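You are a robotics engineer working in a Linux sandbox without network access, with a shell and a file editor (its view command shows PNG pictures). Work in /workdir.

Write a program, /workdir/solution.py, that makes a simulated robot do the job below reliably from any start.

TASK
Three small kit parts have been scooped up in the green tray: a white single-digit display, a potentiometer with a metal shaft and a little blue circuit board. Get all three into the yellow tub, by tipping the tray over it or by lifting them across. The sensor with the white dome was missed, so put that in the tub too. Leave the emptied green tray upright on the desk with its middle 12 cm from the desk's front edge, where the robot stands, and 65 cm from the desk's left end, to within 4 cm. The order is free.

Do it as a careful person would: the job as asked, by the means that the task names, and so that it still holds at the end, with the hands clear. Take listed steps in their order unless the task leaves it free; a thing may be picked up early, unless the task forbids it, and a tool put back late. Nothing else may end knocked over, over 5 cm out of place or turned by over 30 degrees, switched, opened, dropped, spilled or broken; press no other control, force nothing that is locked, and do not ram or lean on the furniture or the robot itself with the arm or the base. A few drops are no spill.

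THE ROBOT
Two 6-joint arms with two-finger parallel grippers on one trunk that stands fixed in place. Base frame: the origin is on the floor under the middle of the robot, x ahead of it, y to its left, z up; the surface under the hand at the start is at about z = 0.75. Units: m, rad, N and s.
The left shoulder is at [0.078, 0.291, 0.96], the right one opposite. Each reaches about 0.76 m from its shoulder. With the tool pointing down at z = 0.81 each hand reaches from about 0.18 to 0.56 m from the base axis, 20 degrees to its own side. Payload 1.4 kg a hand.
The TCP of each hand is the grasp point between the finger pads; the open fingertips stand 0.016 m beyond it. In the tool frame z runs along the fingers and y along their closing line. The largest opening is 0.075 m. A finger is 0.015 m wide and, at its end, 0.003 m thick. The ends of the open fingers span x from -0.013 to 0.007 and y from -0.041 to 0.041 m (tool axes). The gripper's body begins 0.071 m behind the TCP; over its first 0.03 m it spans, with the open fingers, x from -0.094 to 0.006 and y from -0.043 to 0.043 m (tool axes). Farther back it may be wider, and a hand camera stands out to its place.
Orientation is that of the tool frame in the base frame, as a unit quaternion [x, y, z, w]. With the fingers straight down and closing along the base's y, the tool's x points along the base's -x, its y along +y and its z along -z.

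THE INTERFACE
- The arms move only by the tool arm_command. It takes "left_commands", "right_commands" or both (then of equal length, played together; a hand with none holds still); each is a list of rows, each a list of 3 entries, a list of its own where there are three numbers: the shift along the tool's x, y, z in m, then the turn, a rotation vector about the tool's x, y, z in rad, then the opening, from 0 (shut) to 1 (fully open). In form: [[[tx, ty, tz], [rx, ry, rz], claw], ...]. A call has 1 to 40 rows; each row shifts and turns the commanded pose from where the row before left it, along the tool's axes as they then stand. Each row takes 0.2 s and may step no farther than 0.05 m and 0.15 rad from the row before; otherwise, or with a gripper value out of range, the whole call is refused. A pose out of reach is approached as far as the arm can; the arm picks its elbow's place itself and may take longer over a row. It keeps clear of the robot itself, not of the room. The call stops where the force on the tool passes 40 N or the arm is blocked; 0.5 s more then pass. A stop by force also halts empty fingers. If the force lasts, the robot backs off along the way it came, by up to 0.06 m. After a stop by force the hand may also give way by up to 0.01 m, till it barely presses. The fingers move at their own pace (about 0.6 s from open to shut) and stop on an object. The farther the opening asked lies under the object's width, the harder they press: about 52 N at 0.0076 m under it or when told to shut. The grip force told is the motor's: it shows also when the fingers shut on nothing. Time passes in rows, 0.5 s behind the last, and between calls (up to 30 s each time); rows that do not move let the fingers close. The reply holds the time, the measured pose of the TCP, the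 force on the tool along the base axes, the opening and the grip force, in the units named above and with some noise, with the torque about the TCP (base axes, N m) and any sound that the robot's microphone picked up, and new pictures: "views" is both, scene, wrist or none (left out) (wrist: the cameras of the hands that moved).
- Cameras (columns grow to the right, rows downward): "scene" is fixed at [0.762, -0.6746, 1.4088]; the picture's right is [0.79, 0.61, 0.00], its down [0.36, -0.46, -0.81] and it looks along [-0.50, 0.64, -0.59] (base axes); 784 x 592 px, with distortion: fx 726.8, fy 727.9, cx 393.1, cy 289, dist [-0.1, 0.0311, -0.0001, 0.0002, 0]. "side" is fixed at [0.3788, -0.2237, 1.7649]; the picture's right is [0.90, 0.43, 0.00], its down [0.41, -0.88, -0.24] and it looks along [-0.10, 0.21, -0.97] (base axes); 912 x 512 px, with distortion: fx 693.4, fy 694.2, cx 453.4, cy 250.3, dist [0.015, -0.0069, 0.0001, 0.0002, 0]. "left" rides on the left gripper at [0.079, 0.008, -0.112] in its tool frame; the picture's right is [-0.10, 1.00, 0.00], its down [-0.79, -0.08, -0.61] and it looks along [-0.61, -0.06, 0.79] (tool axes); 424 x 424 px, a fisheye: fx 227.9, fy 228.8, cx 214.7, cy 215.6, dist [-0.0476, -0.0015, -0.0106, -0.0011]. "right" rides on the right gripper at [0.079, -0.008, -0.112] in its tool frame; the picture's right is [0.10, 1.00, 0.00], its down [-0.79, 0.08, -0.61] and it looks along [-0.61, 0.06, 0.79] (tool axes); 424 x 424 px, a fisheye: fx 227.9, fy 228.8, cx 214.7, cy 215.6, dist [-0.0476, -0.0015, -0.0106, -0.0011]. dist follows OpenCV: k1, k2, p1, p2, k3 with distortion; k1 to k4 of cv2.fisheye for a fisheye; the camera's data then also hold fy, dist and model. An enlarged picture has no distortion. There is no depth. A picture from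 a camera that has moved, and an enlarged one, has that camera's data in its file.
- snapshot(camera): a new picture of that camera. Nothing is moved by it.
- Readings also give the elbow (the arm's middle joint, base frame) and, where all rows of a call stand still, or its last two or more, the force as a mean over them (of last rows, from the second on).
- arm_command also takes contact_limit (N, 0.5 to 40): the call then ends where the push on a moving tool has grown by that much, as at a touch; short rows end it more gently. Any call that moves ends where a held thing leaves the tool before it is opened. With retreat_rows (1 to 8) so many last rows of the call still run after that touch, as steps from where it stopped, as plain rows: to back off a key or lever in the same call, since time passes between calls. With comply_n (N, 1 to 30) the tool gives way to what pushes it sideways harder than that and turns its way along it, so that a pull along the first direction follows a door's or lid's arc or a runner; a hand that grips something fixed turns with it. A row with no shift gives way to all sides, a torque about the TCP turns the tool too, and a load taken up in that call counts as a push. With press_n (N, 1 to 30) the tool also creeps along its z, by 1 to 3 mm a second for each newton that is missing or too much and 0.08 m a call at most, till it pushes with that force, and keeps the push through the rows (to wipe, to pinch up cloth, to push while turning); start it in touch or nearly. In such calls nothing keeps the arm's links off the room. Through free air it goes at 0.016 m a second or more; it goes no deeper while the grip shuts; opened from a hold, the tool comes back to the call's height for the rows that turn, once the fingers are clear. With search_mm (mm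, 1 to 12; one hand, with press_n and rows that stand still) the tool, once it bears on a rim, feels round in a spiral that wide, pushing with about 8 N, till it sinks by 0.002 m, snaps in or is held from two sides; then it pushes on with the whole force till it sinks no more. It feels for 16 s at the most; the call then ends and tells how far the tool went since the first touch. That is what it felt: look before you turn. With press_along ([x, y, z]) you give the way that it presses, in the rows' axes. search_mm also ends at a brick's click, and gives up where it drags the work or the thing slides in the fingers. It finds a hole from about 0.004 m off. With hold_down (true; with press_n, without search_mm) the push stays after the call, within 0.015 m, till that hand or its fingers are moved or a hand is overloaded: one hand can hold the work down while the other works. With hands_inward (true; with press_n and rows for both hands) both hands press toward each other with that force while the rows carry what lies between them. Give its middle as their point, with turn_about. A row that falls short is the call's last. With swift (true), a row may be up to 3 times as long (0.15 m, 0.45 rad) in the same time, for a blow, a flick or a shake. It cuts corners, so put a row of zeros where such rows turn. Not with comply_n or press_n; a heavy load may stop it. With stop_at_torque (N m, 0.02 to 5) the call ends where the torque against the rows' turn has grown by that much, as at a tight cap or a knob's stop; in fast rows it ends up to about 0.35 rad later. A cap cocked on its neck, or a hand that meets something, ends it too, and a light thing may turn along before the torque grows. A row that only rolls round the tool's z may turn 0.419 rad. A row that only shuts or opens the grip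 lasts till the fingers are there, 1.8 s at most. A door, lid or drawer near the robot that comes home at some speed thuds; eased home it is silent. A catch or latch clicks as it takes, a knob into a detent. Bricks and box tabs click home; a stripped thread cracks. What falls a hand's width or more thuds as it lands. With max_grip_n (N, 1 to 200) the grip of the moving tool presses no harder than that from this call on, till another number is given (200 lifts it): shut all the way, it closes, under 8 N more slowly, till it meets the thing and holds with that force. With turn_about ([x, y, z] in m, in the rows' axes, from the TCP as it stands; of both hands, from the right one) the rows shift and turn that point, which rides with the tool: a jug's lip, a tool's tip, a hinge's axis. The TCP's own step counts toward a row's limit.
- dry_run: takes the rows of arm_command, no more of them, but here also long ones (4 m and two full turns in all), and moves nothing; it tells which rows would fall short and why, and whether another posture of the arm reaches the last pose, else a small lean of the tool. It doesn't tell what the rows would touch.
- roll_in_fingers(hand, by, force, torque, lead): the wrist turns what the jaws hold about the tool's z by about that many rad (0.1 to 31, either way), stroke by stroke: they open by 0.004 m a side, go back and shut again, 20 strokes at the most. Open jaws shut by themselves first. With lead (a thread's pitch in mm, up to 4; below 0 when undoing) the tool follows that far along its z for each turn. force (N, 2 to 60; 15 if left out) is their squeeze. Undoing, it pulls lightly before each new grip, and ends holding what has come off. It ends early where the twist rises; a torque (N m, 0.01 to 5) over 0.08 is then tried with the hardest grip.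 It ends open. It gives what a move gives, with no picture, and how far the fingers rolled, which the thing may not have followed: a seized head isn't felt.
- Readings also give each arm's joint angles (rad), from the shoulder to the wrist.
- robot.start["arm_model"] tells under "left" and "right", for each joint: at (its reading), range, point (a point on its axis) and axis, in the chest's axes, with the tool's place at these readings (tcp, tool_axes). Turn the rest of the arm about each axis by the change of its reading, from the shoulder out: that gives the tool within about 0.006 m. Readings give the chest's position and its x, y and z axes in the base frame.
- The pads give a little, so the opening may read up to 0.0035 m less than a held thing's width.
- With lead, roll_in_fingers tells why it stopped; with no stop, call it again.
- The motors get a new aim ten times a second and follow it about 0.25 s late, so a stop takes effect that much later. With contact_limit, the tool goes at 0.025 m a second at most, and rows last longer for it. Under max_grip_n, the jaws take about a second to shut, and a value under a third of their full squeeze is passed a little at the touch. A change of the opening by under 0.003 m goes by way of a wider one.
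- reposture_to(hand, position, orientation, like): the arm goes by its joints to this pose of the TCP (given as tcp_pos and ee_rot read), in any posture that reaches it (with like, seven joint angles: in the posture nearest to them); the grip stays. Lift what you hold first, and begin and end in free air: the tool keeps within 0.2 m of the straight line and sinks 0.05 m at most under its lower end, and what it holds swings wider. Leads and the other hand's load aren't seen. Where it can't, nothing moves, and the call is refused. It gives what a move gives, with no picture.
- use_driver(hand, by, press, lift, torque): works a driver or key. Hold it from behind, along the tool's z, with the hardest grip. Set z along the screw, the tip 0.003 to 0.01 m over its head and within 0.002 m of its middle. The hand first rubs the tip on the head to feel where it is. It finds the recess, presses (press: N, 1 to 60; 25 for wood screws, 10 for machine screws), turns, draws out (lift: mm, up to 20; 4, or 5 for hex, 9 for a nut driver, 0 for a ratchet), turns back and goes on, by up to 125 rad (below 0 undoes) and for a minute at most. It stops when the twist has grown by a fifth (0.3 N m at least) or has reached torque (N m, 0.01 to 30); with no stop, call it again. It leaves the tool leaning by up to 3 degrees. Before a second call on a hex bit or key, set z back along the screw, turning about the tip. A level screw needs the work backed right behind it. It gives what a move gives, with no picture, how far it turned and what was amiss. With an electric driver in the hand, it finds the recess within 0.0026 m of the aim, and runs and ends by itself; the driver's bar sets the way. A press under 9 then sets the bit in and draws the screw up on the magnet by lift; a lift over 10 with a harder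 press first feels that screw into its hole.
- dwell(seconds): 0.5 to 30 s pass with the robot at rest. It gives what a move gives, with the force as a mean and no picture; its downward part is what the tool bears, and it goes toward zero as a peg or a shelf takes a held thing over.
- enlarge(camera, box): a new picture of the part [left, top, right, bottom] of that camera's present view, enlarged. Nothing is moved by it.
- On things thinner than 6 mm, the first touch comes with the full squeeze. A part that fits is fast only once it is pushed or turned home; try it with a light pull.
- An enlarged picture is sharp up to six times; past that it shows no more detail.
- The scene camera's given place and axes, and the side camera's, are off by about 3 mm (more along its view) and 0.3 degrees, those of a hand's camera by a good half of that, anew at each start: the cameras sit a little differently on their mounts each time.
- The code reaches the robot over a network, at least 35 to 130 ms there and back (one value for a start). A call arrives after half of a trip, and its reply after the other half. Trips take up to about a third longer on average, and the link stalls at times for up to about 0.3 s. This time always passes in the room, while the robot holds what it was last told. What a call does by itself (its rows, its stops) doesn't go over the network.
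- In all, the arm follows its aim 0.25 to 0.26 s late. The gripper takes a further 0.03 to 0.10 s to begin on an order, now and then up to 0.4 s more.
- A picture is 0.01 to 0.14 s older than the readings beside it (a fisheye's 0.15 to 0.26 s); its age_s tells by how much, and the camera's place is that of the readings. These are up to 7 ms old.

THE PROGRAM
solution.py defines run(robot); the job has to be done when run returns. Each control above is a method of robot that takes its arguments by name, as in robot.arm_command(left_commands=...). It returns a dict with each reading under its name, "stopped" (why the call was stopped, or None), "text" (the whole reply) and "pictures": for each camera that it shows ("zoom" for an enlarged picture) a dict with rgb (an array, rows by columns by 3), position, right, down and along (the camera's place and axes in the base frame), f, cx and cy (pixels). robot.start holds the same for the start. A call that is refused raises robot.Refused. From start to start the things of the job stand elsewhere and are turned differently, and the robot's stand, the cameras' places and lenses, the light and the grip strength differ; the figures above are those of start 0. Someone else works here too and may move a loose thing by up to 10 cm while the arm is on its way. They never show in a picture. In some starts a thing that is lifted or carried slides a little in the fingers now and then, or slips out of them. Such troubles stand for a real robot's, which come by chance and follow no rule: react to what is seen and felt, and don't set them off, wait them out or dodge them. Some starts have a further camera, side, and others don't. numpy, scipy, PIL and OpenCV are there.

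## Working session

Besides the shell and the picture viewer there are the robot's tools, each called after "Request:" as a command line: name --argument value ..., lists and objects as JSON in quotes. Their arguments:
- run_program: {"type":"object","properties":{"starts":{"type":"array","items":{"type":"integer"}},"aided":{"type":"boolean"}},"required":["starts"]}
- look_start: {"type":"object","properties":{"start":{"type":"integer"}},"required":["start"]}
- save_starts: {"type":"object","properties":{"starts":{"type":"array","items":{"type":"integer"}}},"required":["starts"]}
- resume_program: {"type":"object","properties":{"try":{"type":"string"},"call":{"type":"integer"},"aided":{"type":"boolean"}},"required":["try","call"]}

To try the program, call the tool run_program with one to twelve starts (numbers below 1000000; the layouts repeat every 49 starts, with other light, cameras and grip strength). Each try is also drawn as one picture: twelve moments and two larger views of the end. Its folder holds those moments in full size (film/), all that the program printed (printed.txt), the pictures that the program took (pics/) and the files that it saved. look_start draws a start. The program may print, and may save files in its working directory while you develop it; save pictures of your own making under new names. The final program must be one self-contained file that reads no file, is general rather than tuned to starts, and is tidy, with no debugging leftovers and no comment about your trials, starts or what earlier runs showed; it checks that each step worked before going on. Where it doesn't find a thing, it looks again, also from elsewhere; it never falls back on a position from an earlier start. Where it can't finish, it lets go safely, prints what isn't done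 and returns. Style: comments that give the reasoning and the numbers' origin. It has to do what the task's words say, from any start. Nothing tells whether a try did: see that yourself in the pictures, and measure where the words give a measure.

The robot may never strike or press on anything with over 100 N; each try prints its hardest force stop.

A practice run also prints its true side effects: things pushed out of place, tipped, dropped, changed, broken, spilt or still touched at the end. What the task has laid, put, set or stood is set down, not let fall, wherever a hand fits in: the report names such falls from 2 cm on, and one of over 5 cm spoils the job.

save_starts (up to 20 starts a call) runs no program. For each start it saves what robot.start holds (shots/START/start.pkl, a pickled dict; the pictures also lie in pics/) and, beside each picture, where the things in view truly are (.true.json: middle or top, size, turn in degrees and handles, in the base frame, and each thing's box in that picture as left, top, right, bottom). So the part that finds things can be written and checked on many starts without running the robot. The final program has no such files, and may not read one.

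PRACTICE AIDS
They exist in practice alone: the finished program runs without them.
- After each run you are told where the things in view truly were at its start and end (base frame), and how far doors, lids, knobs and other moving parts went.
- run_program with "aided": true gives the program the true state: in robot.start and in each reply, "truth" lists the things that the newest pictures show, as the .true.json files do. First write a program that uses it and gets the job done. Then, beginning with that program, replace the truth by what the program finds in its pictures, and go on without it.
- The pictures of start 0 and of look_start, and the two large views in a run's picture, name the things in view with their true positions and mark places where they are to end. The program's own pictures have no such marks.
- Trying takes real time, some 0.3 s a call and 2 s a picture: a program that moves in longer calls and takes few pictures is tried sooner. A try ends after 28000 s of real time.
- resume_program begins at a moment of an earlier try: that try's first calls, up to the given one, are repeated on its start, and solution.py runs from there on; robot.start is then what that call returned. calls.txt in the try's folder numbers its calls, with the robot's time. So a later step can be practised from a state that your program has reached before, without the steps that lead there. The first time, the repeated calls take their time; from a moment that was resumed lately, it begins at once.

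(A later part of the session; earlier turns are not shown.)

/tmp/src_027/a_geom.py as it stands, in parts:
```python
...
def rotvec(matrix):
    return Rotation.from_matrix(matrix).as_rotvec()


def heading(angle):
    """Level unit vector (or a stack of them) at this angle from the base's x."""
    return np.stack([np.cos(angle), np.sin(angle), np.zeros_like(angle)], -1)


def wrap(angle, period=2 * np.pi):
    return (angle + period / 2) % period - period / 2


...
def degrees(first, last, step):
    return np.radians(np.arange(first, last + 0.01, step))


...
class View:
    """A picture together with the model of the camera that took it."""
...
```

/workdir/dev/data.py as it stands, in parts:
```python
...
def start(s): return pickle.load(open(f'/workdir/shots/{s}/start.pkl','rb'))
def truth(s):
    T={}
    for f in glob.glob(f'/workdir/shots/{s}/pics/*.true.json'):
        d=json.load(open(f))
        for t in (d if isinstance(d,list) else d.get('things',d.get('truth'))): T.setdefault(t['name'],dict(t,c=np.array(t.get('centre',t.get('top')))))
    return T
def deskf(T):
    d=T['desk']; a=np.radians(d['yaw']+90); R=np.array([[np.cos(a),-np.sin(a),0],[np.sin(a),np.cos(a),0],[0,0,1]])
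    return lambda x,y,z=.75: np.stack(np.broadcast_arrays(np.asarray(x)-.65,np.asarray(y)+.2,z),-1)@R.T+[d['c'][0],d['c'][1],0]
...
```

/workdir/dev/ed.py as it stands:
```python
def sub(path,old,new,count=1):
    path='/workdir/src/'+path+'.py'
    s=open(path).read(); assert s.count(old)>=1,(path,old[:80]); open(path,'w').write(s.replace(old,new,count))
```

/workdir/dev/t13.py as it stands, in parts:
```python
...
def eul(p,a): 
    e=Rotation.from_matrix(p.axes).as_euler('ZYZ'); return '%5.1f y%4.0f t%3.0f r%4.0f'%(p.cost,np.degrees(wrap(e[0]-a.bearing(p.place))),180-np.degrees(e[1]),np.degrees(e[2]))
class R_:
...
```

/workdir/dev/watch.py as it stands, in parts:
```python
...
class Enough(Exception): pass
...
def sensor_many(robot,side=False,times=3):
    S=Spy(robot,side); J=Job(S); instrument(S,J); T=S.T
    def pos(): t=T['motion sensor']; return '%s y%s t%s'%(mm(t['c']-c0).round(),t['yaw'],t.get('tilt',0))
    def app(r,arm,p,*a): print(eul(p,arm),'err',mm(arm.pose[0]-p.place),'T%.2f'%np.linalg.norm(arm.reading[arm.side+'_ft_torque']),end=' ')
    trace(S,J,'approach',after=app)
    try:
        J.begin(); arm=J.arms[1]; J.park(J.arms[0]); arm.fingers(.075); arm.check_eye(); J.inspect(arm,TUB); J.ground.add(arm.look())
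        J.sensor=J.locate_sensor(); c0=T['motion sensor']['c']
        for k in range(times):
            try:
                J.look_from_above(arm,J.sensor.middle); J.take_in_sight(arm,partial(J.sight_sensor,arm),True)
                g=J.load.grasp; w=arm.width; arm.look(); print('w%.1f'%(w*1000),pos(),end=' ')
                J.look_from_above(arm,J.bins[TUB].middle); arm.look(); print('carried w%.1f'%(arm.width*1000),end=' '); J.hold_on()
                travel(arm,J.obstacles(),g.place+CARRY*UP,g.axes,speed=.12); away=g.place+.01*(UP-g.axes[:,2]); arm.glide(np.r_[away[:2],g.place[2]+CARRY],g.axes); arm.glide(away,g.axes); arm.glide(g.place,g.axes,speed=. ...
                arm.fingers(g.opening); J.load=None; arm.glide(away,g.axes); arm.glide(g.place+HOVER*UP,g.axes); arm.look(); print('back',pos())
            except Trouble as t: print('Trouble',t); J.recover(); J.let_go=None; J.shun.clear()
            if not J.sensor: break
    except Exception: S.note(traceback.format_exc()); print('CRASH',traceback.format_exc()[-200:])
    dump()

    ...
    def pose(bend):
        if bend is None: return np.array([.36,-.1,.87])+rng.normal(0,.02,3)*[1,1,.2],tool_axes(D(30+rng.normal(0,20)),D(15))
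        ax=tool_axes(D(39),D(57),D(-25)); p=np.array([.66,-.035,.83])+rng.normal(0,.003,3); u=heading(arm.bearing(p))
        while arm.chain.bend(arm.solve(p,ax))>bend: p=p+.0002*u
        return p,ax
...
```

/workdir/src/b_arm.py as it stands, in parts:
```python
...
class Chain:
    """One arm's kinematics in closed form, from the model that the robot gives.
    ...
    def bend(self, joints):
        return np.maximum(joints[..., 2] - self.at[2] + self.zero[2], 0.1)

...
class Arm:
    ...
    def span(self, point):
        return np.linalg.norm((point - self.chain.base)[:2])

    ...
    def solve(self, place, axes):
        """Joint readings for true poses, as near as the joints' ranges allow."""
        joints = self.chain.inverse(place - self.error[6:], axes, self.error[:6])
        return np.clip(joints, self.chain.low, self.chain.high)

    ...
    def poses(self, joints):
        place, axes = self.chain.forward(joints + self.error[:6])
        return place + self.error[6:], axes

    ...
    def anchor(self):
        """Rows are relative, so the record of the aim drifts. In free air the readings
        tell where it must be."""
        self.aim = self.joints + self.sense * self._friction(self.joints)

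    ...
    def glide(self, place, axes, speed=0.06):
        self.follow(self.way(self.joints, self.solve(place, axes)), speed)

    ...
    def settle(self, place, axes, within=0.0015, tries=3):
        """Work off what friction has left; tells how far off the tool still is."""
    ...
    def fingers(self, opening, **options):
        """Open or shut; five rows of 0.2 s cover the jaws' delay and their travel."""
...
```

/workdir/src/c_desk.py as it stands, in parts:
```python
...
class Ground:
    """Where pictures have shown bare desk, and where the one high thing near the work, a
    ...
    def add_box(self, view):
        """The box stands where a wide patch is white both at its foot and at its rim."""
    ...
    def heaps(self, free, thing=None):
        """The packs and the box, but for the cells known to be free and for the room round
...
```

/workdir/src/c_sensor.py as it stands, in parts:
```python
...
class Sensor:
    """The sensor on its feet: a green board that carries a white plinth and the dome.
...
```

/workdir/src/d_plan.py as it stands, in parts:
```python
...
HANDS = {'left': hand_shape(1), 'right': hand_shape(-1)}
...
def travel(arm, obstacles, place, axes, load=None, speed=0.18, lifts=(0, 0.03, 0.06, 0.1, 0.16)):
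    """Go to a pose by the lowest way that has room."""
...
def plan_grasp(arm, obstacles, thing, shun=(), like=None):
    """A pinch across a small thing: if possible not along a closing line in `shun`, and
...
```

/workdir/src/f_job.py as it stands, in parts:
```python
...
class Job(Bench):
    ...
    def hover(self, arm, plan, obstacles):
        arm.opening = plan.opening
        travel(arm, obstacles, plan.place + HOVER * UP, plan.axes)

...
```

```bash
cd /workdir; cat src/c_bins.py src/c_desk.py; cat dev/data.py dev/sh.py dev/t66.py
```

```text
from a_geom import *


# ---------------------------------------------------------------- tray and tub

# Outer sizes. `ridge` weighs red, green and blue so that the lit top of the rim stands
# out both from the shaded walls and from the wood. `period` is the turn that looks alike.
Kind = namedtuple('Kind', 'name length width height colour ridge period')
TRAY = Kind('green tray', 0.130, 0.090, 0.0242, 'green', (-0.7, 1.0, 0.0), np.pi)
TUB = Kind('yellow tub', 0.074, 0.074, 0.050, 'yellow', (0.5, 0.5, -1.0), np.pi / 2)
WALL = 0.002


class Bin:
    """The tray or the tub, standing upright on the desk; `rough` until its rim is fitted."""

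    def __init__(self, kind, place, yaw, rough=False):
        self.kind, self.yaw, self.rough = kind, yaw, rough
        self.middle = np.array([place[0], place[1], DESK + kind.height])
        self.axes = rot(UP * yaw)
        self.half = np.array([kind.length, kind.width]) / 2

    def outside(self, points):
        """Level distance from the outer faces of the walls, negative within them."""
        return box_distance((points - self.middle) @ self.axes[:, :2], self.half)

    def distance(self, points):
        """Distance from the walls."""
        level = abs(self.outside(points) + WALL / 2) - WALL / 2
        return extruded(level, points[..., 2] - self.middle[2])

    def corners(self, drop=0.0):
        signs = np.array([(1, 1), (-1, 1), (-1, -1), (1, -1)])
        return self.middle + (signs * self.half) @ self.axes[:, :2].T - UP * drop

    def rim(self):
        """Points along the rim's outer edge, short of the round corners, and their normals."""
        points, normals = [], []
        corners = self.corners()
        for first, second in zip(corners, np.roll(corners, -1, 0)):
            length = np.linalg.norm(second - first)
            along = (second - first) / length
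            steps = np.arange(0.008, length - 0.0079, 0.003)
            points.append(first + steps[:, None] * along)
            normals.append(np.tile(np.cross(along, UP), (len(steps), 1)))
        return np.vstack(points), np.vstack(normals)

    def silhouette(self, view, chart, z):
        """The cells that the bin takes up in a view that is laid out at height z."""
        rays = np.vstack([self.corners(), self.corners(self.kind.height)]) - view.position
        cells = chart.index(view.position + rays * (z - view.position[2]) / rays[:, 2:])[:, ::-1]
        mask = np.zeros(chart.xy.shape[:2], np.uint8)
        cv2.fillConvexPoly(mask, cv2.convexHull(np.int32(cells * 16)), 1, shift=4)
        return mask


class Hollow:
    """The inside of a bin. A hand that reaches into it cannot be on both sides of a wall,
    so all round the inside counts as solid."""

    def __init__(self, container):
        self.container = container

    def distance(self, points):
        return extruded(-self.container.outside(points) - WALL, points[..., 2] - self.container.middle[2])


def find_bin(view, kind):
    """The place where a patch of the bin's colour has the bin's outline, or None."""
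    top = DESK + kind.height
    if view.position[2] < top + 0.03:
        return None
    colour = getattr(view.colours, kind.colour).astype(np.float32)
    # Wood speaks against the bin; other colours may be contents, a label or a finger.
    votes = colour - 0.9 * view.colours.wood - 0.1 * (1 - colour)
    spread = cv2.blur(view.sample(colour, WORKSPACE.at(top)),
                      (int(kind.width / WORKSPACE.cell),) * 2)
    best_score, best = 0.4, None
    for share, place in WORKSPACE.peaks(spread, 0.05, 3):
        if share < 0.3:
            break
        chart = Chart(place, 0.14, 0.0015)
        plan, coloured = (view.sample(image, chart.at(top)) for image in (votes, colour))
        for yaw in np.arange(0, kind.period, np.radians(3)):
            shape = Bin(kind, place, yaw).silhouette(view, chart, top)
            ring = cv2.dilate(shape, chart.disc(0.012)) - shape
            scores = (cv2.filter2D(plan, -1, np.float32(shape), borderType=0)
                      - cv2.filter2D(coloured, -1, np.float32(ring), borderType=0)) / shape.sum()
            if scores.max() > best_score:
                best_score = scores.max()
                best = Bin(kind, chart.xy[np.unravel_index(scores.argmax(), scores.shape)], yaw, True)
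    return best


def fit_rim(view, guess, level):
    """Fit the rim to the picture's ridges. Gives the turn about its middle, the shift and
    the share of the rim that was found. `level` is for a camera whose tilt is known."""
    ridge = ndimage.gaussian_filter(view.rgb @ np.float32(guess.kind.ridge), 0.7)
    points, normals = guess.rim()
    arms, ends = points - guess.middle, abs(normals @ guess.axes[:, 0]) > 0.5
    leeway = np.array([0.01, 0.01, 0.1, 0.02, 0.02, 0.0005] if level
                      else [0.1, 0.1, 0.1, 0.02, 0.02, 0.02])

    def moved(motion, offsets):
        return guess.middle + motion[3:] + offsets @ rot(motion[:3]).T

    def refine(motion, reach):
        across = np.linspace(-reach, reach, 61)

        def step_at(depth):
            inner, outer = (view.sample(ridge, moved(motion, arms[:, None] + normals[:, None]
                                                     * (across[:, None] - depth + side)), np.nan)
                            for side in (-0.0004, 0.0004))
            return inner - outer

        # The rim's top is a stripe that is brighter than what lies on either side of it.
        # Where the outer wall is turned away, its edge against the desk is plainer still.
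        rise, fall = step_at(0.0), -step_at(WALL)
        skyline = dot(view.position - moved(motion, arms), normals) < 0.003
        strength = np.nan_to_num(np.minimum(rise, fall) + 0.3 * (rise + fall)
                                 + skyline[:, None] * np.maximum(rise, 0))
        peak = strength.argmax(1)
        found = (strength.max(1) > 2) & (peak > 0) & (peak < len(across) - 1)
        if found.sum() < 20:
            return motion, 0.0
        on_rim = arms[found] + normals[found] * across[peak[found], None]
        seen = view.project(moved(motion, on_rim))
        along = view.project(moved(motion, on_rim + 0.001 * np.cross(normals[found], UP))) - seen
        square = along[:, ::-1] * [1, -1] / (np.linalg.norm(along, axis=1, keepdims=True) + 1e-9)
        pixel = np.linalg.norm(guess.middle - view.position) / view.focal[0]

        def misfit(trial):
            off = dot(view.project(moved(trial, arms[found])) - seen, square) * pixel
            return np.r_[off, 0.0001 * trial / leeway]

        fit = least_squares(misfit, motion, loss='cauchy', f_scale=max(0.0001, reach / 15),
                            x_scale=leeway, max_nfev=6)
        # Two parallel sides alone would leave the bin free to slide along them.
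        fitting = np.flatnonzero(found)[abs(fit.fun[:-6]) < 0.00025]
        return fit.x, min(sides[fitting].sum() / sides.sum() for sides in (ends, ~ends))

    tilts = [(0, 0)] if level else [(0, 0), (1, 0), (-1, 0), (0, 1), (0, -1)]
    best_motion, best_share = np.zeros(6), 0.0
    for tilt in tilts:
        motion = np.r_[0.08 * np.array(tilt), np.zeros(4)]
        for reach in (0.010, 0.006, 0.003, 0.0015, 0.001):
            motion, share = refine(motion, reach)
        if share > best_share:
            best_motion, best_share = motion, share
        if share > 0.8:
            break
    return best_motion[:3], best_motion[3:], best_share


def refined(view, guess, enough):
    """The bin as a camera of known tilt shows it near a guess, if `enough` of its rim is found."""
    turned, shift, share = fit_rim(view, guess, level=True) if guess else (0, 0, 0)
    return Bin(guess.kind, guess.middle + shift, guess.yaw + turned[2]) if share > enough else None
from c_bins import *


# ---------------------------------------------------------------- the desk and what lies on it

class Heap:
    """Things known by the cells that they cover and a height that they stay under."""

    def __init__(self, chart, covered, top):
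        self.chart, self.top = chart, top
        self.level = np.clip(chart.depth(~covered) - chart.depth(covered), -1, 1)

    def distance(self, points):
        return extruded(self.chart.read(self.level, points, 1.0), points[..., 2] - self.top)


class Part(Heap):
    """A small loose thing, known by its outline and its shades. None is over 17 mm high."""

    def __init__(self, chart, covered, floor, shade):
        super().__init__(chart, covered, floor + 0.017)
        self.floor, self.area = floor, covered.sum() * chart.cell ** 2
        cells = chart.at(floor + 0.006)[covered]
        self.middle = cells.mean(0)
        # Each part is brightest where it is most solid: the display's body, the
        # potentiometer's can, the terminal block on the thin board.
        self.core = np.average(cells, 0, np.clip(shade[covered], 0.03, 1))
        # Their edges run square to each other, so four times their angle is alike for all.
        slopes = (ndimage.sobel(shade, 0) + 1j * ndimage.sobel(shade, 1))[chart.grow(covered, 0.002)]
        self.yaw = np.angle(np.sum(abs(slopes) ** 2 * np.exp(4j * np.angle(slopes)))) / 4
        edge = covered & ~chart.grow(covered, -chart.cell)
        self.cloud = np.vstack([chart.at(floor + z)[edge] for z in (0.004, 0.008, 0.012)])


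def find_parts(view, chart, floor, region):
    """Small things that stand out from the plain surface that fills most of a region."""
    points = chart.at(floor + 0.006)
    region = region & view.shows(points)
    if region.sum() < 100:
        return []
    colours = view.colours
    plans = [view.sample(image, points) for image in (colours.red, colours.blue, colours.shade)]
    usual = [np.median(plan[region]) for plan in plans]
    red, blue, shade = (plan - middle for plan, middle in zip(plans, usual))
    tint = unit(np.array(usual[:2]))
    # At a thing's edges the light changes by over 12 % a millimetre; a sheen has no edges.
    busy = region & (ndimage.gaussian_gradient_magnitude(shade, 0.7) > 0.12)
    smooth = np.float32(region & ~ndimage.binary_fill_holes(chart.grow(chart.grow(busy, 0.005), -0.003)))

    def past_sheen(plan):
        sheen = ndimage.gaussian_filter(plan * smooth, 6) / (ndimage.gaussian_filter(smooth, 6) + 1e-3)
        return plan - np.maximum(sheen, 0)

    # Shade makes a surface darker and its tint deeper, so that is no sign of a thing. A
    # paler tint, another tint or more light are; the limits lie just past what stains show.
    odd = region & ((past_sheen(-red * tint[0] - blue * tint[1]) > 0.18) | (past_sheen(shade) > 0.33)
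                    | (abs(red * tint[1] - blue * tint[0]) > 0.32))
    odd = ndimage.binary_fill_holes(chart.grow(chart.grow(odd, 0.002), -0.002))
    # Things that touch are told apart by their thick middles; pins and shafts are thin.
    groups = ndimage.label(odd)[0]
    depth = cv2.GaussianBlur(chart.depth(odd), (0, 0), 1.0)
    cores = [core for core in chart.peaks(depth, 0.018, 8) if core[0] > 0.0025]
    if not cores:
        return []
    remoteness = [np.where(groups == groups[tuple(np.int32(chart.index(place).round()))],
                           np.linalg.norm(chart.xy - place, axis=-1) - radius, 1.0)
                  for radius, place in cores]
    nearest, claimed = np.argmin(remoteness, 0), np.min(remoteness, 0) < 0.02
    return [Part(chart, claimed & (nearest == index), floor, shade) for index in range(len(cores))]


def open_floor(view, container):
    """A chart round a bin, and the cells of its floor that no wall hides."""
    chart = Chart(container.middle, 0.09, 0.001)
    points = chart.at(DESK + WALL + 0.006)
    mouth = view.on_plane(view.project(points), container.middle[2])
    return chart, np.maximum(container.outside(points), container.outside(mouth) + 0.001) < -WALL


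def parts_in_tray(view, tray):
    chart, region = open_floor(view, tray)
    return find_parts(view, chart, DESK + WALL, region)


def filling(view, tub):
    """How much (m^2) of the tub's floor is covered."""
    chart, region = open_floor(view, tub)
    points = chart.at(DESK + WALL + 0.006)
    covered = view.sample(np.float32(view.colours.yellow), points) < 0.5
    return np.sum(covered & region & view.shows(points)) * chart.cell ** 2


class Ground:
    """Where pictures have shown bare desk, and where the one high thing near the work, a
    whitish kit box. All else is taken for the mat and the flat packs that lie on it."""

    PACKS, BOX = DESK + 0.013, DESK + 0.039

    def __init__(self):
        self.bare = np.zeros(WORKSPACE.xy.shape[:2], bool)
        self.box = np.zeros_like(self.bare, np.uint8)

    def add(self, view):
        colours, grow = view.colours, WORKSPACE.grow
        wood = np.float32(colours.wood | colours.green | colours.yellow)
        bare = (view.sample(wood, WORKSPACE.at(DESK)) > 0.5) & view.shows(WORKSPACE.at(DESK))
        self.bare |= grow(grow(bare, -0.015), 0.015)

    def add_box(self, view):
        """The box stands where a wide patch is white both at its foot and at its rim."""
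        colours, grow = view.colours, WORKSPACE.grow
        bright = colours.light > 1.45 * np.median(colours.light[colours.wood])
        white = np.float32(ndimage.binary_fill_holes(colours.grey & bright))
        box = np.all([view.sample(white, WORKSPACE.at(z)) > 0.5 for z in (DESK, self.BOX)], 0)
        patches, count = ndimage.label(grow(grow(box & ~self.bare, -0.03), 0.03))
        for index in range(1, count + 1):
            corners = cv2.boxPoints(cv2.minAreaRect(np.argwhere(patches.T == index)))
            cv2.fillConvexPoly(self.box, np.int32(corners * 16), 1, shift=4)

    def newcomers(self, view, before, bins):
        """Places of small things that lie on what was bare wood, or that an earlier picture
        from the same camera did not show."""
        points, grow, now = WORKSPACE.at(DESK + 0.008), WORKSPACE.grow, view.colours
        odd = grow(self.bare, -0.012) & (view.sample(np.float32(now.wood), points) < 0.5)
        if before:
            changes = [ndimage.gaussian_filter(getattr(now, name) - getattr(before.colours, name), 1.0)
                       for name in ('red', 'blue', 'shade')]
            odd |= view.sample(np.linalg.norm(changes, axis=0), points) > 0.3
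        odd &= view.shows(WORKSPACE.at(DESK))
        for known in bins:
            odd &= ~grow(known.silhouette(view, WORKSPACE, DESK + 0.008), 0.004)
        groups, count = ndimage.label(grow(grow(grow(odd, 0.003), -0.006), 0.003))
        # The things cover 2 to 8 cm^2, and look up to three times as large from aslant.
        return [points[groups == index].mean(0) for index in range(1, count + 1)
                if 1e-4 < np.sum(groups == index) * WORKSPACE.cell ** 2 < 25e-4]

    def heaps(self, free, thing=None):
        """The packs and the box, but for the cells known to be free and for the room round
        a thing that is to be taken."""
        grow = WORKSPACE.grow
        box = Heap(WORKSPACE, grow(self.box, 0.003) & ~self.bare, self.BOX)
        if thing is not None:
            free = free | (np.linalg.norm(WORKSPACE.xy - thing.middle[:2], axis=-1) < 0.035)
            # From afar the box is placed only to about 12 mm. It is taken to be that much
            # nearer, but no nearer than the corners of the largest thing, 22 mm from its middle.
            box.level -= min(0.012, WORKSPACE.read(box.level, thing.middle[None])[0] - 0.022)
        return [Heap(WORKSPACE, grow(grow(~self.bare & ~free, -0.009), 0.009), self.PACKS), box]


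class Edge(namedtuple('Edge', 'inward point length')):
    """The desk's front edge: the heading that leads from it onto the desk, a point on it,
    and the length (m) over which it showed."""

    def at(self, inward, left):
        return (self.point + np.multiply.outer(inward, heading(self.inward))
                + np.multiply.outer(left, heading(self.inward + np.pi / 2)))


def tints(view, near):
    """How much redder and how much deeper each pixel is than the wood round a place."""
    colours = view.colours
    red, blue = (ndimage.gaussian_filter(image, 1.0) for image in (colours.red, colours.blue))
    around = Chart(near, 0.15, 0.004).at(DESK)
    around = around[view.sample(np.float32(colours.wood), around) > 0.9]
    if len(around) < 50:
        return np.zeros_like(red), np.zeros_like(red)
    usual = np.median([view.sample(red, around), view.sample(blue, around)], 1)
    tint = unit(usual)
    return blue * tint[0] - red * tint[1], (red - usual[0]) * tint[0] + (blue - usual[1]) * tint[1]


def drop(profile, band):
    """By how much the mean over a band falls at each place along the first axis."""
    return ndimage.correlate1d(profile, np.repeat([1, 0, -1], [band, 1, band]) / band, 0)


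def find_front(view, tray):
    """The straight line between tray and robot that best parts the desk from all else."""
    redder, deeper = tints(view, tray.middle)
    # Floor and walls are yellower than the desk by 0.06 to 0.1, and the robot is far paler.
    desk = np.clip((redder + 0.07) / 0.06, 0, 1) * np.clip((deeper + 0.25) / 0.1, 0, 1)
    back, along = np.arange(0.02, 0.6, 0.003)[:, None], np.arange(-0.6, 0.6, 0.012)[:, None]

    def edge(inward):
        feet = np.r_[tray.middle[:2], DESK] - back * heading(inward)
        points = feet[:, None] + along * heading(inward + np.pi / 2)
        seen = ndimage.minimum_filter1d(view.shows(points), 17, 0, mode='constant')
        lengths = 0.012 * (drop(view.sample(desk, points), 8) * seen).sum(1)
        return Edge(inward, feet[lengths.argmax()], lengths.max())

    rough = max(map(edge, degrees(-72, 72, 4)), key=lambda one: one.length)
    return max(map(edge, rough.inward + degrees(-3, 3, 0.5)), key=lambda one: one.length)


def find_end(view, front, first, last):
    """How far left of the front edge's point the desk ends, or None. The wood's colour
    drifts with the light, so the end is the first sudden change along the bare front strip."""
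    left = np.arange(first, last, 0.003)
    points = front.at(np.arange(0.02, 0.19, 0.005), left[:, None])
    redder, deeper = tints(view, front.at(0.15, first - 0.1))
    # Beyond the end all is yellower, paler and lighter; together that makes 5 or more.
    wooden = view.sample(redder / 0.02 + deeper / 0.05 - view.colours.shade / 0.08, points)
    hiding = ndimage.binary_dilation(view.colours.green | view.colours.yellow | (view.hand > 0), iterations=4)
    seen = view.shows(points) & (view.sample(np.float32(hiding), points) < 0.5)
    seen &= seen.sum(1, keepdims=True) >= 10
    falls = np.nan_to_num(drop(np.ma.median(np.ma.array(wooden, mask=~seen), 1).filled(np.nan), 6))
    ends = left[(falls > 3) & (falls == ndimage.maximum_filter1d(falls, 11))]
    return ends[0] if len(ends) else None
import sys,json,pickle,glob; sys.path.insert(0,'/workdir/src'); sys.path.insert(0,'/workdir/dev')
import numpy as np,cv2
from mont import mont
np.set_printoptions(suppress=True,linewidth=200,precision=4)
def start(s): return pickle.load(open(f'/workdir/shots/{s}/start.pkl','rb'))
def truth(s):
    T={}
    for f in glob.glob(f'/workdir/shots/{s}/pics/*.true.json'):
        d=json.load(open(f))
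        for t in (d if isinstance(d,list) else d.get('things',d.get('truth'))): T.setdefault(t['name'],dict(t,c=np.array(t.get('centre',t.get('top')))))
    return T
def deskf(T):
    d=T['desk']; a=np.radians(d['yaw']+90); R=np.array([[np.cos(a),-np.sin(a),0],[np.sin(a),np.cos(a),0],[0,0,1]])
    return lambda x,y,z=.75: np.stack(np.broadcast_arrays(np.asarray(x)-.65,np.asarray(y)+.2,z),-1)@R.T+[d['c'][0],d['c'][1],0]
def logs(pattern,tag=''):
    from a_geom import View
    for f in sorted(glob.glob(f'/workdir/runs/{pattern}/log.pkl')):
        for e in pickle.load(open(f,'rb')):
            if e['tag'].startswith(tag):
                v=View.__new__(View); v.__dict__.update(e['view']); v.rgb=cv2.imdecode(e['png'],1); v.hand=cv2.imdecode(e['hand'],0).astype(np.float32) if 'hand' in e else np.zeros(v.rgb.shape[:2],np.float32); e['v']=v; e['run']=f.split('/')[-2]; yield e
# python sh.py pattern cols size tag1 tag2 ... : montage of logged pictures
from data import *
pat,cols,size=sys.argv[1],int(sys.argv[2]),int(sys.argv[3]); ims=[];lab=[]
for p in pat.split(','):
  for e in logs(p):
    if any(e['tag']==t or (t.endswith('*') and e['tag'].startswith(t[:-1])) for t in sys.argv[4:]):
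        i=e['v'].rgb[...,::-1]; k=size/max(i.shape[:2]); i=cv2.resize(i,None,fx=k,fy=k,interpolation=cv2.INTER_AREA)
        if not e['tag'].startswith(('parked','zoom s')) and e['v'].position[2]<1.35: i=i[::-1,::-1]
        ims.append(np.ascontiguousarray(i)); lab.append(e['run'][9:]+' #%d '%e['n']+e['tag'])
mont(ims,'/tmp/a.png',cols,1.0,lab)
from t13 import *
import warnings; warnings.simplefilter('ignore')
for s in map(int,sys.argv[2:]):
  for packs in eval(sys.argv[1]):
    Ground.PACKS=packs; cam='scene'
    t0=time.time();st=start(s);T=truth(s);f=deskf(T); a=Arm(R_(st),'right'); y0=np.radians(T['desk']['yaw']+90)
    S=Sensor(np.r_[f(.619,-.107,.7623),y0+np.radians(-34)],1); G=Ground(); v=View(st['pictures'][cam]); G.add(v);G.add_box(v)
    ob=G.heaps(np.zeros_like(G.bare),S)
    gs=plan_grasp(a,ob,S)
    H,sh,_=HANDS['right']; H=H.copy(); H[:,1]+=sh*gs.opening/2; pts=H@gs.axes.T+gs.place; cam_z=pts[H[:,0]>.06][:,2].min()
    loc=(pts-S.middle)@rot(UP*y0); low=pts[:,2]<.79; wall=(.0225-np.tan(np.radians(7))*loc[:,0]-loc[:,1])[low&(loc[:,0]>-.17)].min()
    hold=((np.array([.021,-.007])-loc[:,:2])@heading(np.radians(29))[:2])[pts[:,2]<.769].min()
    c=gs.axes[:,1]
    print('%2d'%s,packs,'span %.3f'%a.span(S.middle),eul(gs,a),'slope %.0f askew %.0f'%(np.degrees(np.arcsin(c[2])),np.degrees(wrap(np.arctan2(c[1],c[0])-S.yaw,np.pi))),'o%.0f'%(gs.opening*1000),((S.core-gs.place)@gs.axes*1000).round(1),'tips %.3f cam %.3f wall %.0f holder %.0f'%(pts[:,2].min(),cam_z,wall*1000,hold*1000),'bend %.2f'%(a.solve(gs.place,gs.axes)[2]-.24))
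```

```bash
cd /workdir/dev; ls ../runs | tail -30; python sh.py 028_start988 3 520 'sensor' 'parked scene' | tail -2; cat ../runs/028_start988/notes.txt | cut -c1-220
```

```text
021_start14
021_start28
021_start3
022_start3
023_start3
024_start28
025_start14
025_start28
025_start3
025_start6
025_start8
026_start11
026_start14
026_start6
026_start8
027_start11
027_start23
027_start25
027_start26
027_start45
027_start8
028_start1003
028_start1006
028_start1025
028_start987
028_start988
029_start1003
029_start987
030_start1003
030_start987
  6.6 #5 survey [-2.  -2.5] -0.0 [-0.9 -2.7] 0.2
  9.7 #6   fingers 0.075 0.075
 10.8 #8   eye right True [-0.4 -0.3  2.6]
 18.0 #11 inspect right yellow tub [-0.7 -2.4] 0.0 [ 0.3  0.1  0.1 -0.5  2.  -2.7] [-2. -1. -2.]
 25.6 #17 survey [-2.  -2.5] -0.0 [-0.8 -2.8] 0.2
 25.6 #18   fit_sensor [ 0.716  -0.008   0.7623] 0.8
 38.6 #21   fit_sensor [ 0.7159 -0.0067  0.7623] 0.84
 38.6 #21 sight 0.84 [ 0.7168 -0.0087  0.7632] 143.0
 44.3 #24   fit_sensor [ 0.7168 -0.0087  0.7632] 0.49
 44.3 #24 sight 0.49 [ 0.7183 -0.0101  0.7616] 143.0
 50.7 #28 approach right 1.2  21.2 y  16 t 57 r -24 o 38.7 err [-0.1  0.  -1.2] bend 0.22
 53.1 #29   fingers 0.0 0.026
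 54.5 #30    MOVED motion sensor [ 0.721 -0.009  0.767] -> [ 0.714 -0.01   0.785] -35.0 0
 60.5 #34    MOVED motion sensor [ 0.713 -0.011  0.837] -> [0.443 0.145 0.761] -131.0 150
 60.5 #34    TEXT stopped in row 11 (right hand): the held thing left the tool; the commanded pose is now the measured one ['heard: thud', 'stopped in row 11 (right hand): the held thing left the tool; the commanded pose
 60.5 #34 == recover
 62.1 #35   fingers 0.0 0.0
 68.0 #39 survey [-2.1 -2.4] -0.0 [-0.9 -2.7] 0.2
 76.3 #42   fit_sensor [ 0.7183 -0.0101  0.7616] 0.21
 76.3 #42 TROUBLE sight_sensor the sensor is not where it seemed to be
 76.3 #42 == recover
 82.8 #46 survey [-2.  -2.5] -0.0 [-1.  -2.7] 0.2
```

View /tmp/a.png

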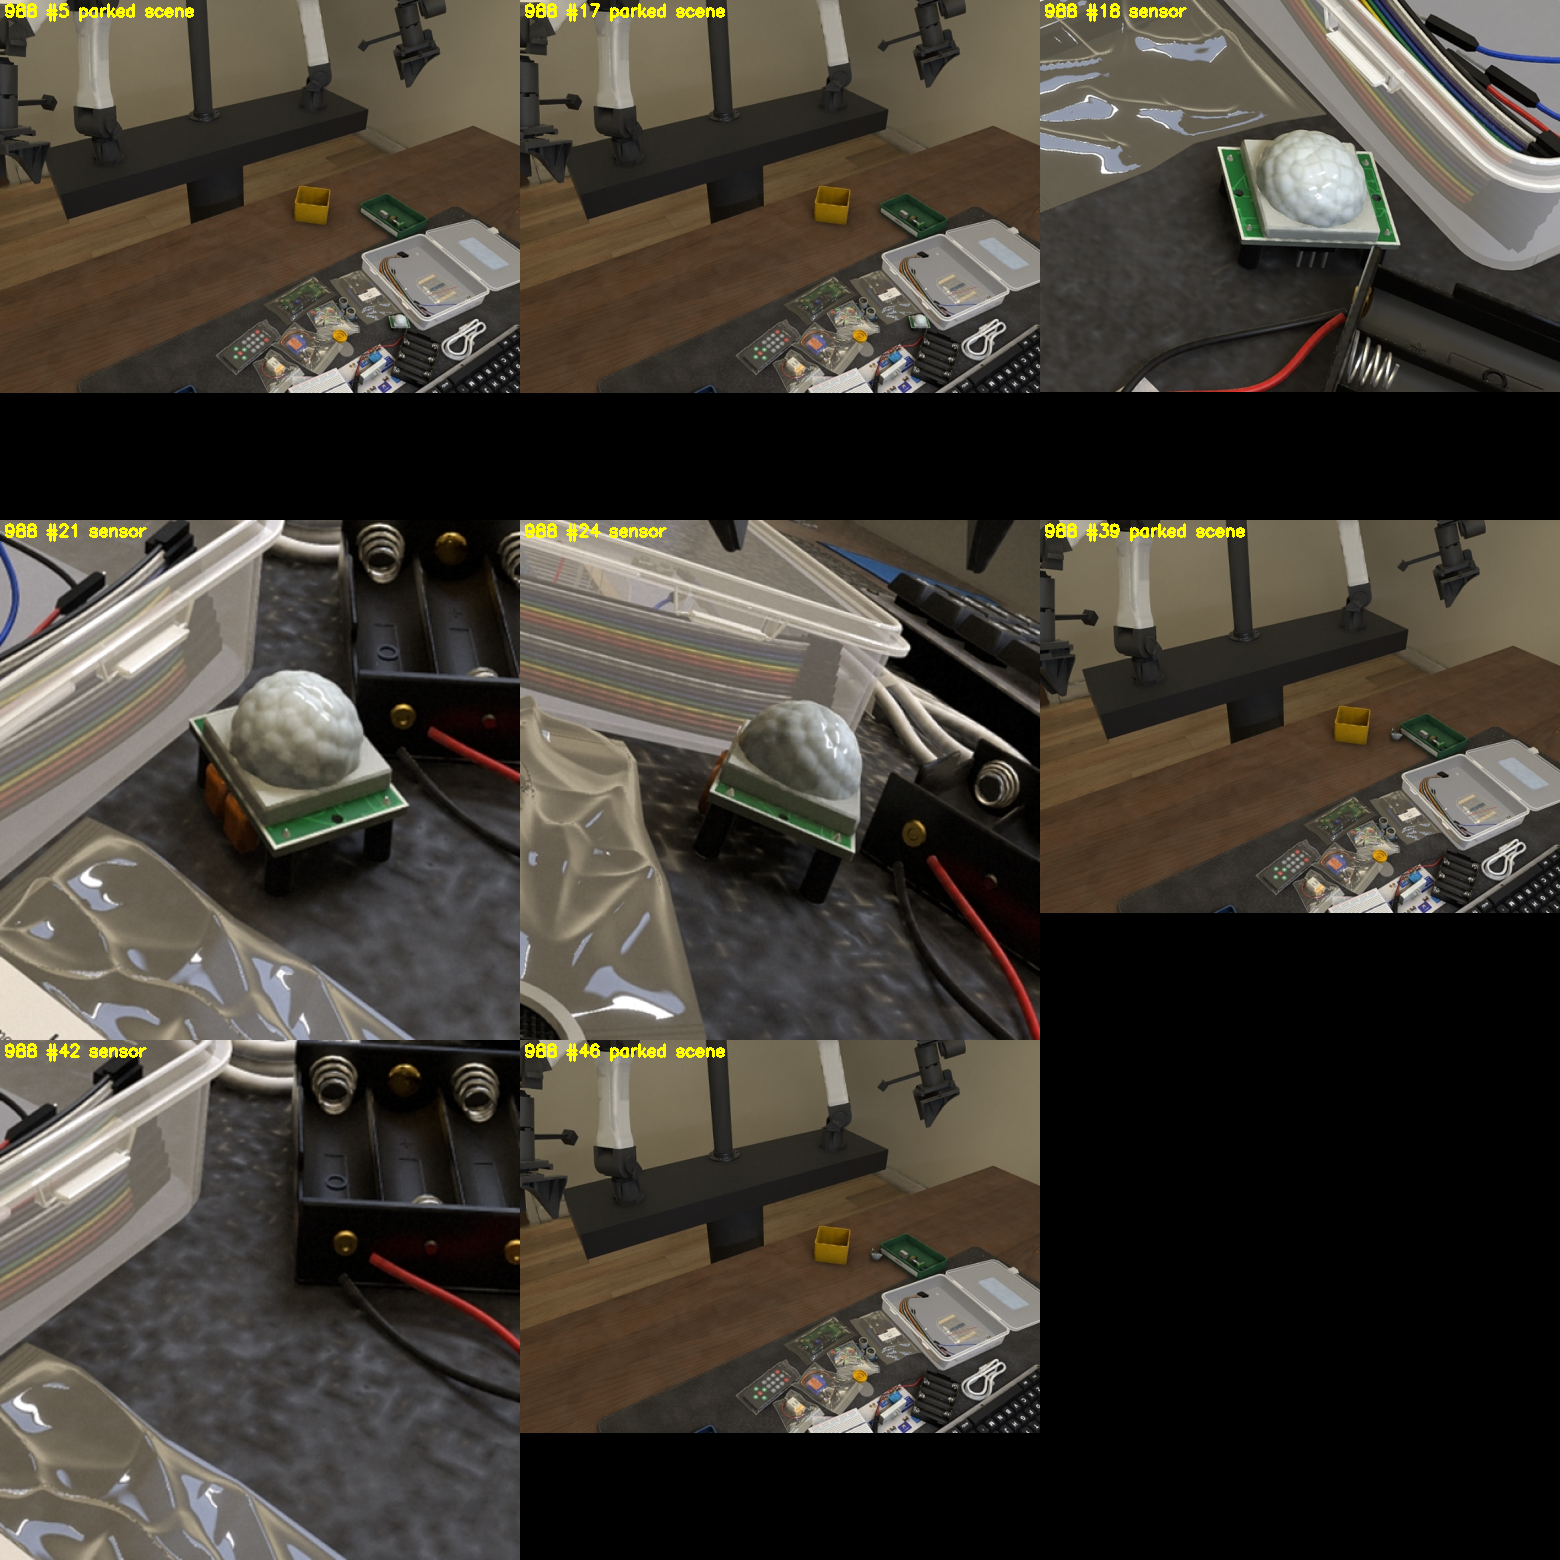

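```bash
cd /workdir/dev; cat t13.py | head -30; cat > t68.py <<'E'
from t13 import *
import warnings; warnings.simplefilter('ignore')
for s in map(int,sys.argv[2:]):
  for lb in eval(sys.argv[1]):
    Chain.LEAST_BEND=lb; cam='scene'
    t0=time.time();st=start(s);T=truth(s);f=deskf(T); y0=np.radians(T['desk']['yaw']+90)
    S=Sensor(np.r_[f(.619,-.107,.7623),y0+np.radians(-34)],1); G=Ground(); v=View(st['pictures'][cam]); G.add(v);G.add_box(v)
    ob=G.heaps(np.zeros_like(G.bare),S)
    for side in ('right','left'):
        a=Arm(R_(st),side)
        gs=plan_grasp(a,ob,S)
        if gs.place is None: print('%2d'%s,lb,side,'span %.3f'%a.span(S.middle),'none'); continue
        H,sh,_=HANDS[side]; H=H.copy(); H[:,1]+=sh*gs.opening/2; pts=H@gs.axes.T+gs.place; cam_z=pts[H[:,0]>.06][:,2].min()
        loc=(pts-S.middle)@rot(UP*y0); low=pts[:,2]<.79; wall=(.0225-np.tan(np.radians(7))*loc[:,0]-loc[:,1])[low&(loc[:,0]>-.17)].min()
        hold=((np.array([.021,-.007])-loc[:,:2])@heading(np.radians(29))[:2])[pts[:,2]<.769].min()
        c=gs.axes[:,1]
        print('%2d'%s,lb,side,'span %.3f'%a.span(S.middle),eul(gs,a),'slope %.0f askew %.0f'%(np.degrees(np.arcsin(c[2])),np.degrees(wrap(np.arctan2(c[1],c[0])-S.yaw,np.pi))),'o%.0f'%(gs.opening*1000),((S.core-gs.place)@gs.axes*1000).round(1),'tips %.3f cam %.3f wall %.0f holder %.0f'%(pts[:,2].min(),cam_z,wall*1000,hold*1000),'bend %.2f'%(a.solve(gs.place,gs.axes)[2]-.24))
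E
python t68.py '(.2,.28,.33,.38)' 8 26 7
```

```text
from data import *
from d_plan import *
import time
def box(c,yaw,L,W,H,z0):
    x,y,z=grid(np.arange(-L/2,L/2+1e-4,.002),np.arange(-W/2,W/2+1e-4,.002),np.arange(0,H,.003)); return np.c_[x,y,z]@rot(UP*yaw).T+[c[0],c[1],z0]
def rect(chart,c,yaw,L,W): return (abs((chart.xy-c[:2])@rot(UP*yaw)[:2,:2])<[L/2,W/2]).all(-1)
def clutter(T):
    f=deskf(T); y0=np.radians(T['desk']['yaw']+90); W=WORKSPACE; D=np.radians
    low=rect(W,f(.53,-.109),y0,.1,.08)|rect(W,f(.479,-.214),y0,.075,.127)|rect(W,f(.553,-.199),y0,.08,.067)|rect(W,f(.683,-.123),y0+D(27),.068,.062)|rect(W,f(.56,-.28),y0,.2,.16)
    return [Heap(W,low,.77),Heap(W,rect(W,f(.572,.001),y0+D(-7),.188,.15)|rect(W,f(.592,.164),y0+D(-7),.188,.17),.789)]
def eul(p,a): 
    e=Rotation.from_matrix(p.axes).as_euler('ZYZ'); return '%5.1f y%4.0f t%3.0f r%4.0f'%(p.cost,np.degrees(wrap(e[0]-a.bearing(p.place))),180-np.degrees(e[1]),np.degrees(e[2]))
class R_:
    def __init__(s,st): s.start=st
if __name__=='__main__':
  import warnings; warnings.simplefilter('ignore')
  for s in map(int,sys.argv[1:]):
    t0=time.time();st=start(s);T=truth(s);f=deskf(T); arms=[Arm(R_(st),x) for x in('left','right')]
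    tray=Bin(TRAY,T['parts tray']['c'],np.radians(T['parts tray']['yaw'])); tub=Bin(TUB,T['spent cell tub']['c'],np.radians(T['spent cell tub']['yaw']))
    ob=clutter(T); goal=f(.28,.1); y0=np.radians(T['desk']['yaw']+90); t2=Bin(TRAY,goal,tray.yaw)
    sens=box(f(.619,-.107),y0+np.radians(-34),.024,.032,.02,.752); board=box(f(.325,.09),y0,.028,.022,.013,.753)
    for a in arms:
        sh=plan_shift(a,ob+[tub],[],tray,goal)[0]; g=plan_grasp(a,ob+[tub,t2],board,.753); gs=plan_grasp(a,ob+[tub,t2],sens,.752)
        load=box([0,0],0,.028,.022,.013,.002); r=plan_release(a,ob+[tub,t2],tub,load,.03,.014)
        print('%2d'%s,a.side[0],' | '.join(n+' '+(eul(p,a) if p.place is not None else ' '*21) for n,p in(('shift',sh),('board',g),('sens',gs),('rel',r))),'%.0fs'%(time.time()-t0))
 8 0.2 right span 0.721  22.5 y  17 t 58 r -26 slope -22 askew 0 o35 [ 5.  -1.8 10.5] tips 0.754 cam 0.764 wall 2 holder 5 bend 0.23
 8 0.2 left span 0.727  70.0 y  14 t 65 r  21 slope 19 askew -77 o47 [ 5.2  1.  10.7] tips 0.743 cam 0.743 wall -39 holder 4 bend 0.23
 8 0.28 right span 0.721  24.3 y  16 t 58 r -28 slope -23 askew -0 o38 [ 4.9 -1.9 10.4] tips 0.753 cam 0.763 wall 0 holder 6 bend 0.30
 8 0.28 left span 0.727  72.5 y  12 t 65 r  21 slope 19 askew -79 o48 [ 5.1  1.  10.6] tips 0.742 cam 0.742 wall -45 holder 4 bend 0.31
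 8 0.33 right span 0.721  25.9 y  16 t 59 r -29 slope -25 askew 0 o39 [ 5.  -2.  10.6] tips 0.752 cam 0.763 wall 0 holder 7 bend 0.36
 8 0.33 left span 0.727  75.0 y  10 t 65 r  20 slope 18 askew -80 o47 [ 4.9  0.9 10.5] tips 0.741 cam 0.741 wall -49 holder -0 bend 0.36
 8 0.38 right span 0.721  28.0 y  15 t 59 r -30 slope -26 askew 0 o39 [ 5.1 -2.  10.7] tips 0.752 cam 0.762 wall 0 holder 7 bend 0.40
 8 0.38 left span 0.727  79.1 y   8 t 65 r  19 slope 17 askew -81 o47 [ 4.1  0.9 11.1] tips 0.740 cam 0.740 wall -52 holder -5 bend 0.41
26 0.2 right span 0.702  14.7 y  26 t 55 r -17 slope -14 askew 0 o38 [ 2.  -0.9 10. ] tips 0.754 cam 0.766 wall 4 holder 3 bend 0.23
26 0.2 left span 0.749 125.7 y   7 t 73 r  32 slope 30 askew -89 o40 [ 7.9  2.8 14.8] tips 0.730 cam 0.730 wall -78 holder 14 bend 0.30
26 0.28 right span 0.702  16.2 y  25 t 55 r -19 slope -15 askew 0 o37 [ 2.3 -1.  10.2] tips 0.754 cam 0.766 wall 4 holder 4 bend 0.31
26 0.28 left span 0.749 122.3 y   5 t 73 r  30 slope 29 askew -90 o44 [ 8.7  2.6 14.1] tips 0.728 cam 0.728 wall -80 holder 18 bend 0.34
26 0.33 right span 0.702  17.2 y  25 t 56 r -19 slope -16 askew 0 o38 [ 3.  -1.1  9.9] tips 0.754 cam 0.764 wall 3 holder 3 bend 0.36
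26 0.33 left span 0.749 none
26 0.38 right span 0.702  18.3 y  24 t 56 r -21 slope -17 askew -0 o38 [ 3.7 -1.2  9.8] tips 0.754 cam 0.764 wall 3 holder 3 bend 0.41
26 0.38 left span 0.749 none
 7 0.2 right span 0.687   8.8 y  32 t 53 r -13 slope -11 askew -0 o38 [ 0.5 -0.5  9.7] tips 0.754 cam 0.769 wall 5 holder 2 bend 0.23
 7 0.2 left span 0.775 none
 7 0.28 right span 0.687   9.6 y  31 t 53 r -15 slope -12 askew -0 o38 [ 1.  -0.6  9.6] tips 0.754 cam 0.769 wall 5 holder 1 bend 0.31
 7 0.28 left span 0.775 none
 7 0.33 right span 0.687  10.3 y  31 t 53 r -15 slope -12 askew -0 o38 [ 1.4 -0.7  9.7] tips 0.754 cam 0.768 wall 4 holder 1 bend 0.36
 7 0.33 left span 0.775 none
 7 0.38 right span 0.687  11.1 y  30 t 54 r -16 slope -13 askew 0 o38 [ 1.8 -0.8  9.7] tips 0.754 cam 0.768 wall 4 holder 1 bend 0.41
 7 0.38 left span 0.775 none
```

```bash
cd /workdir/dev; cat ed.py; rm -rf /tmp/src_030; cp -r ../src /tmp/src_030; python - <<'E'
from ed import sub
sub('b_arm','''LEVER = 0.08


''','')
sub('b_arm','''    # Near a straight elbow the force reckoned from the motors is unsound and can stop the
    # arm in free air, so the elbow always keeps some bend.
    LEAST_BEND = 0.20''','''    # Near a straight elbow the arm cannot be steered finely, and the force reckoned from
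    # the motors is unsound and can stop it in free air. This much bend costs 7 mm of reach.
    LEAST_BEND = 0.33''')
sub('b_arm','''        """The turns of the joints that would bring the tool to a pose."""
        places, turned = self.poses(self.joints + 1e-4 * np.eye(7, 6, -1))
        rates = np.c_[places[1:] - places[0], LEVER * rotvec(turned[1:] @ turned[0].T)] / 1e-4
        at, now = self.pose
        off = np.r_[place - at, LEVER * rotvec(axes @ now.T)]''','''        """The turns of the joints that would bring the tool to a pose. A wrong angle counts
        by what it does over the hand's length, 0.2 m."""
        places, turned = self.poses(self.joints + 1e-4 * np.eye(7, 6, -1))
        rates = np.c_[places[1:] - places[0], 0.2 * rotvec(turned[1:] @ turned[0].T)] / 1e-4
        at, now = self.pose
        off = np.r_[place - at, 0.2 * rotvec(axes @ now.T)]''')
sub('f_job','''    def hover(self, arm, plan, obstacles):
        arm.opening = plan.opening
        travel(arm, obstacles, plan.place + HOVER * UP, plan.axes)

    def approach(self, arm, plan, back):
        """Come in two stages, so that the hand is in line before it is among things. Tells
        how far short it stayed."""
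        arm.glide(plan.place + back, plan.axes)
        arm.settle(plan.place + back, plan.axes, within=0.0015, tries=3)
        arm.glide(plan.place, plan.axes, speed=0.03)''','''    def hover(self, arm, plan, obstacles):
        """Wait over the start of the run-in. From there on shoulder and elbow each keep
        turning one way, which makes their friction foreseeable."""
        arm.opening = plan.opening
        travel(arm, obstacles, plan.place - RUN_IN * plan.axes[:, 2] + HOVER * UP, plan.axes)

    def approach(self, arm, plan, start=None):
        """Come in two stages, so that the hand is in line before it is among things; unless
        told otherwise it runs in along its fingers. Tells how far short it stayed."""
        start = plan.place - RUN_IN * plan.axes[:, 2] if start is None else start
        arm.glide(start, plan.axes)
        arm.settle(start, plan.axes)
        arm.glide(plan.place, plan.axes, speed=0.03)''')
sub('f_job','return arm.settle(plan.place, plan.axes, tries=3)','return arm.settle(plan.place, plan.axes)')
sub('f_job','self.approach(arm, pinch, -0.02 * pinch.axes[:, 2])','self.approach(arm, pinch)')
sub('f_job','self.approach(arm, plan, -0.02 * plan.axes[:, 2])','self.approach(arm, plan)')
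sub('f_job','self.approach(arm, plan, TUB.height * UP)','self.approach(arm, plan, plan.place + TUB.height * UP)')
sub('f_job','arm.glide(end.place + HOVER * UP, end.axes)','arm.glide(end.place + (RUN_IN + HOVER) * UP, end.axes)')
sub('d_plan','HOVER = 0.04\n','# The fingers run in to a grasp over the first length, and wait the second above its start.\nRUN_IN, HOVER = 0.018, 0.028\n')
sub('d_plan','for lift in (0, HOVER)','for lift in (0, RUN_IN + HOVER)')
sub('f_job','''        arm.glide(start, plan.axes)
        arm.settle(start, plan.axes)
''','''        arm.glide(start, plan.axes)
        arm.anchor()
        arm.settle(start, plan.axes)
        arm.anchor()
''')
E
sed -i 's/arm.glide(g.place+HOVER\*UP,g.axes); arm.look()/arm.glide(g.place+.04*UP,g.axes); arm.look()/' watch.py
cat > ../solution.py <<'E'
import sys; sys.path.insert(0,'/workdir/dev')
import watch
def run(robot): watch.sensor_many(robot)
E
```

```text
def sub(path,old,new,count=1):
    path='/workdir/src/'+path+'.py'
    s=open(path).read(); assert s.count(old)>=1,(path,old[:80]); open(path,'w').write(s.replace(old,new,count))
```

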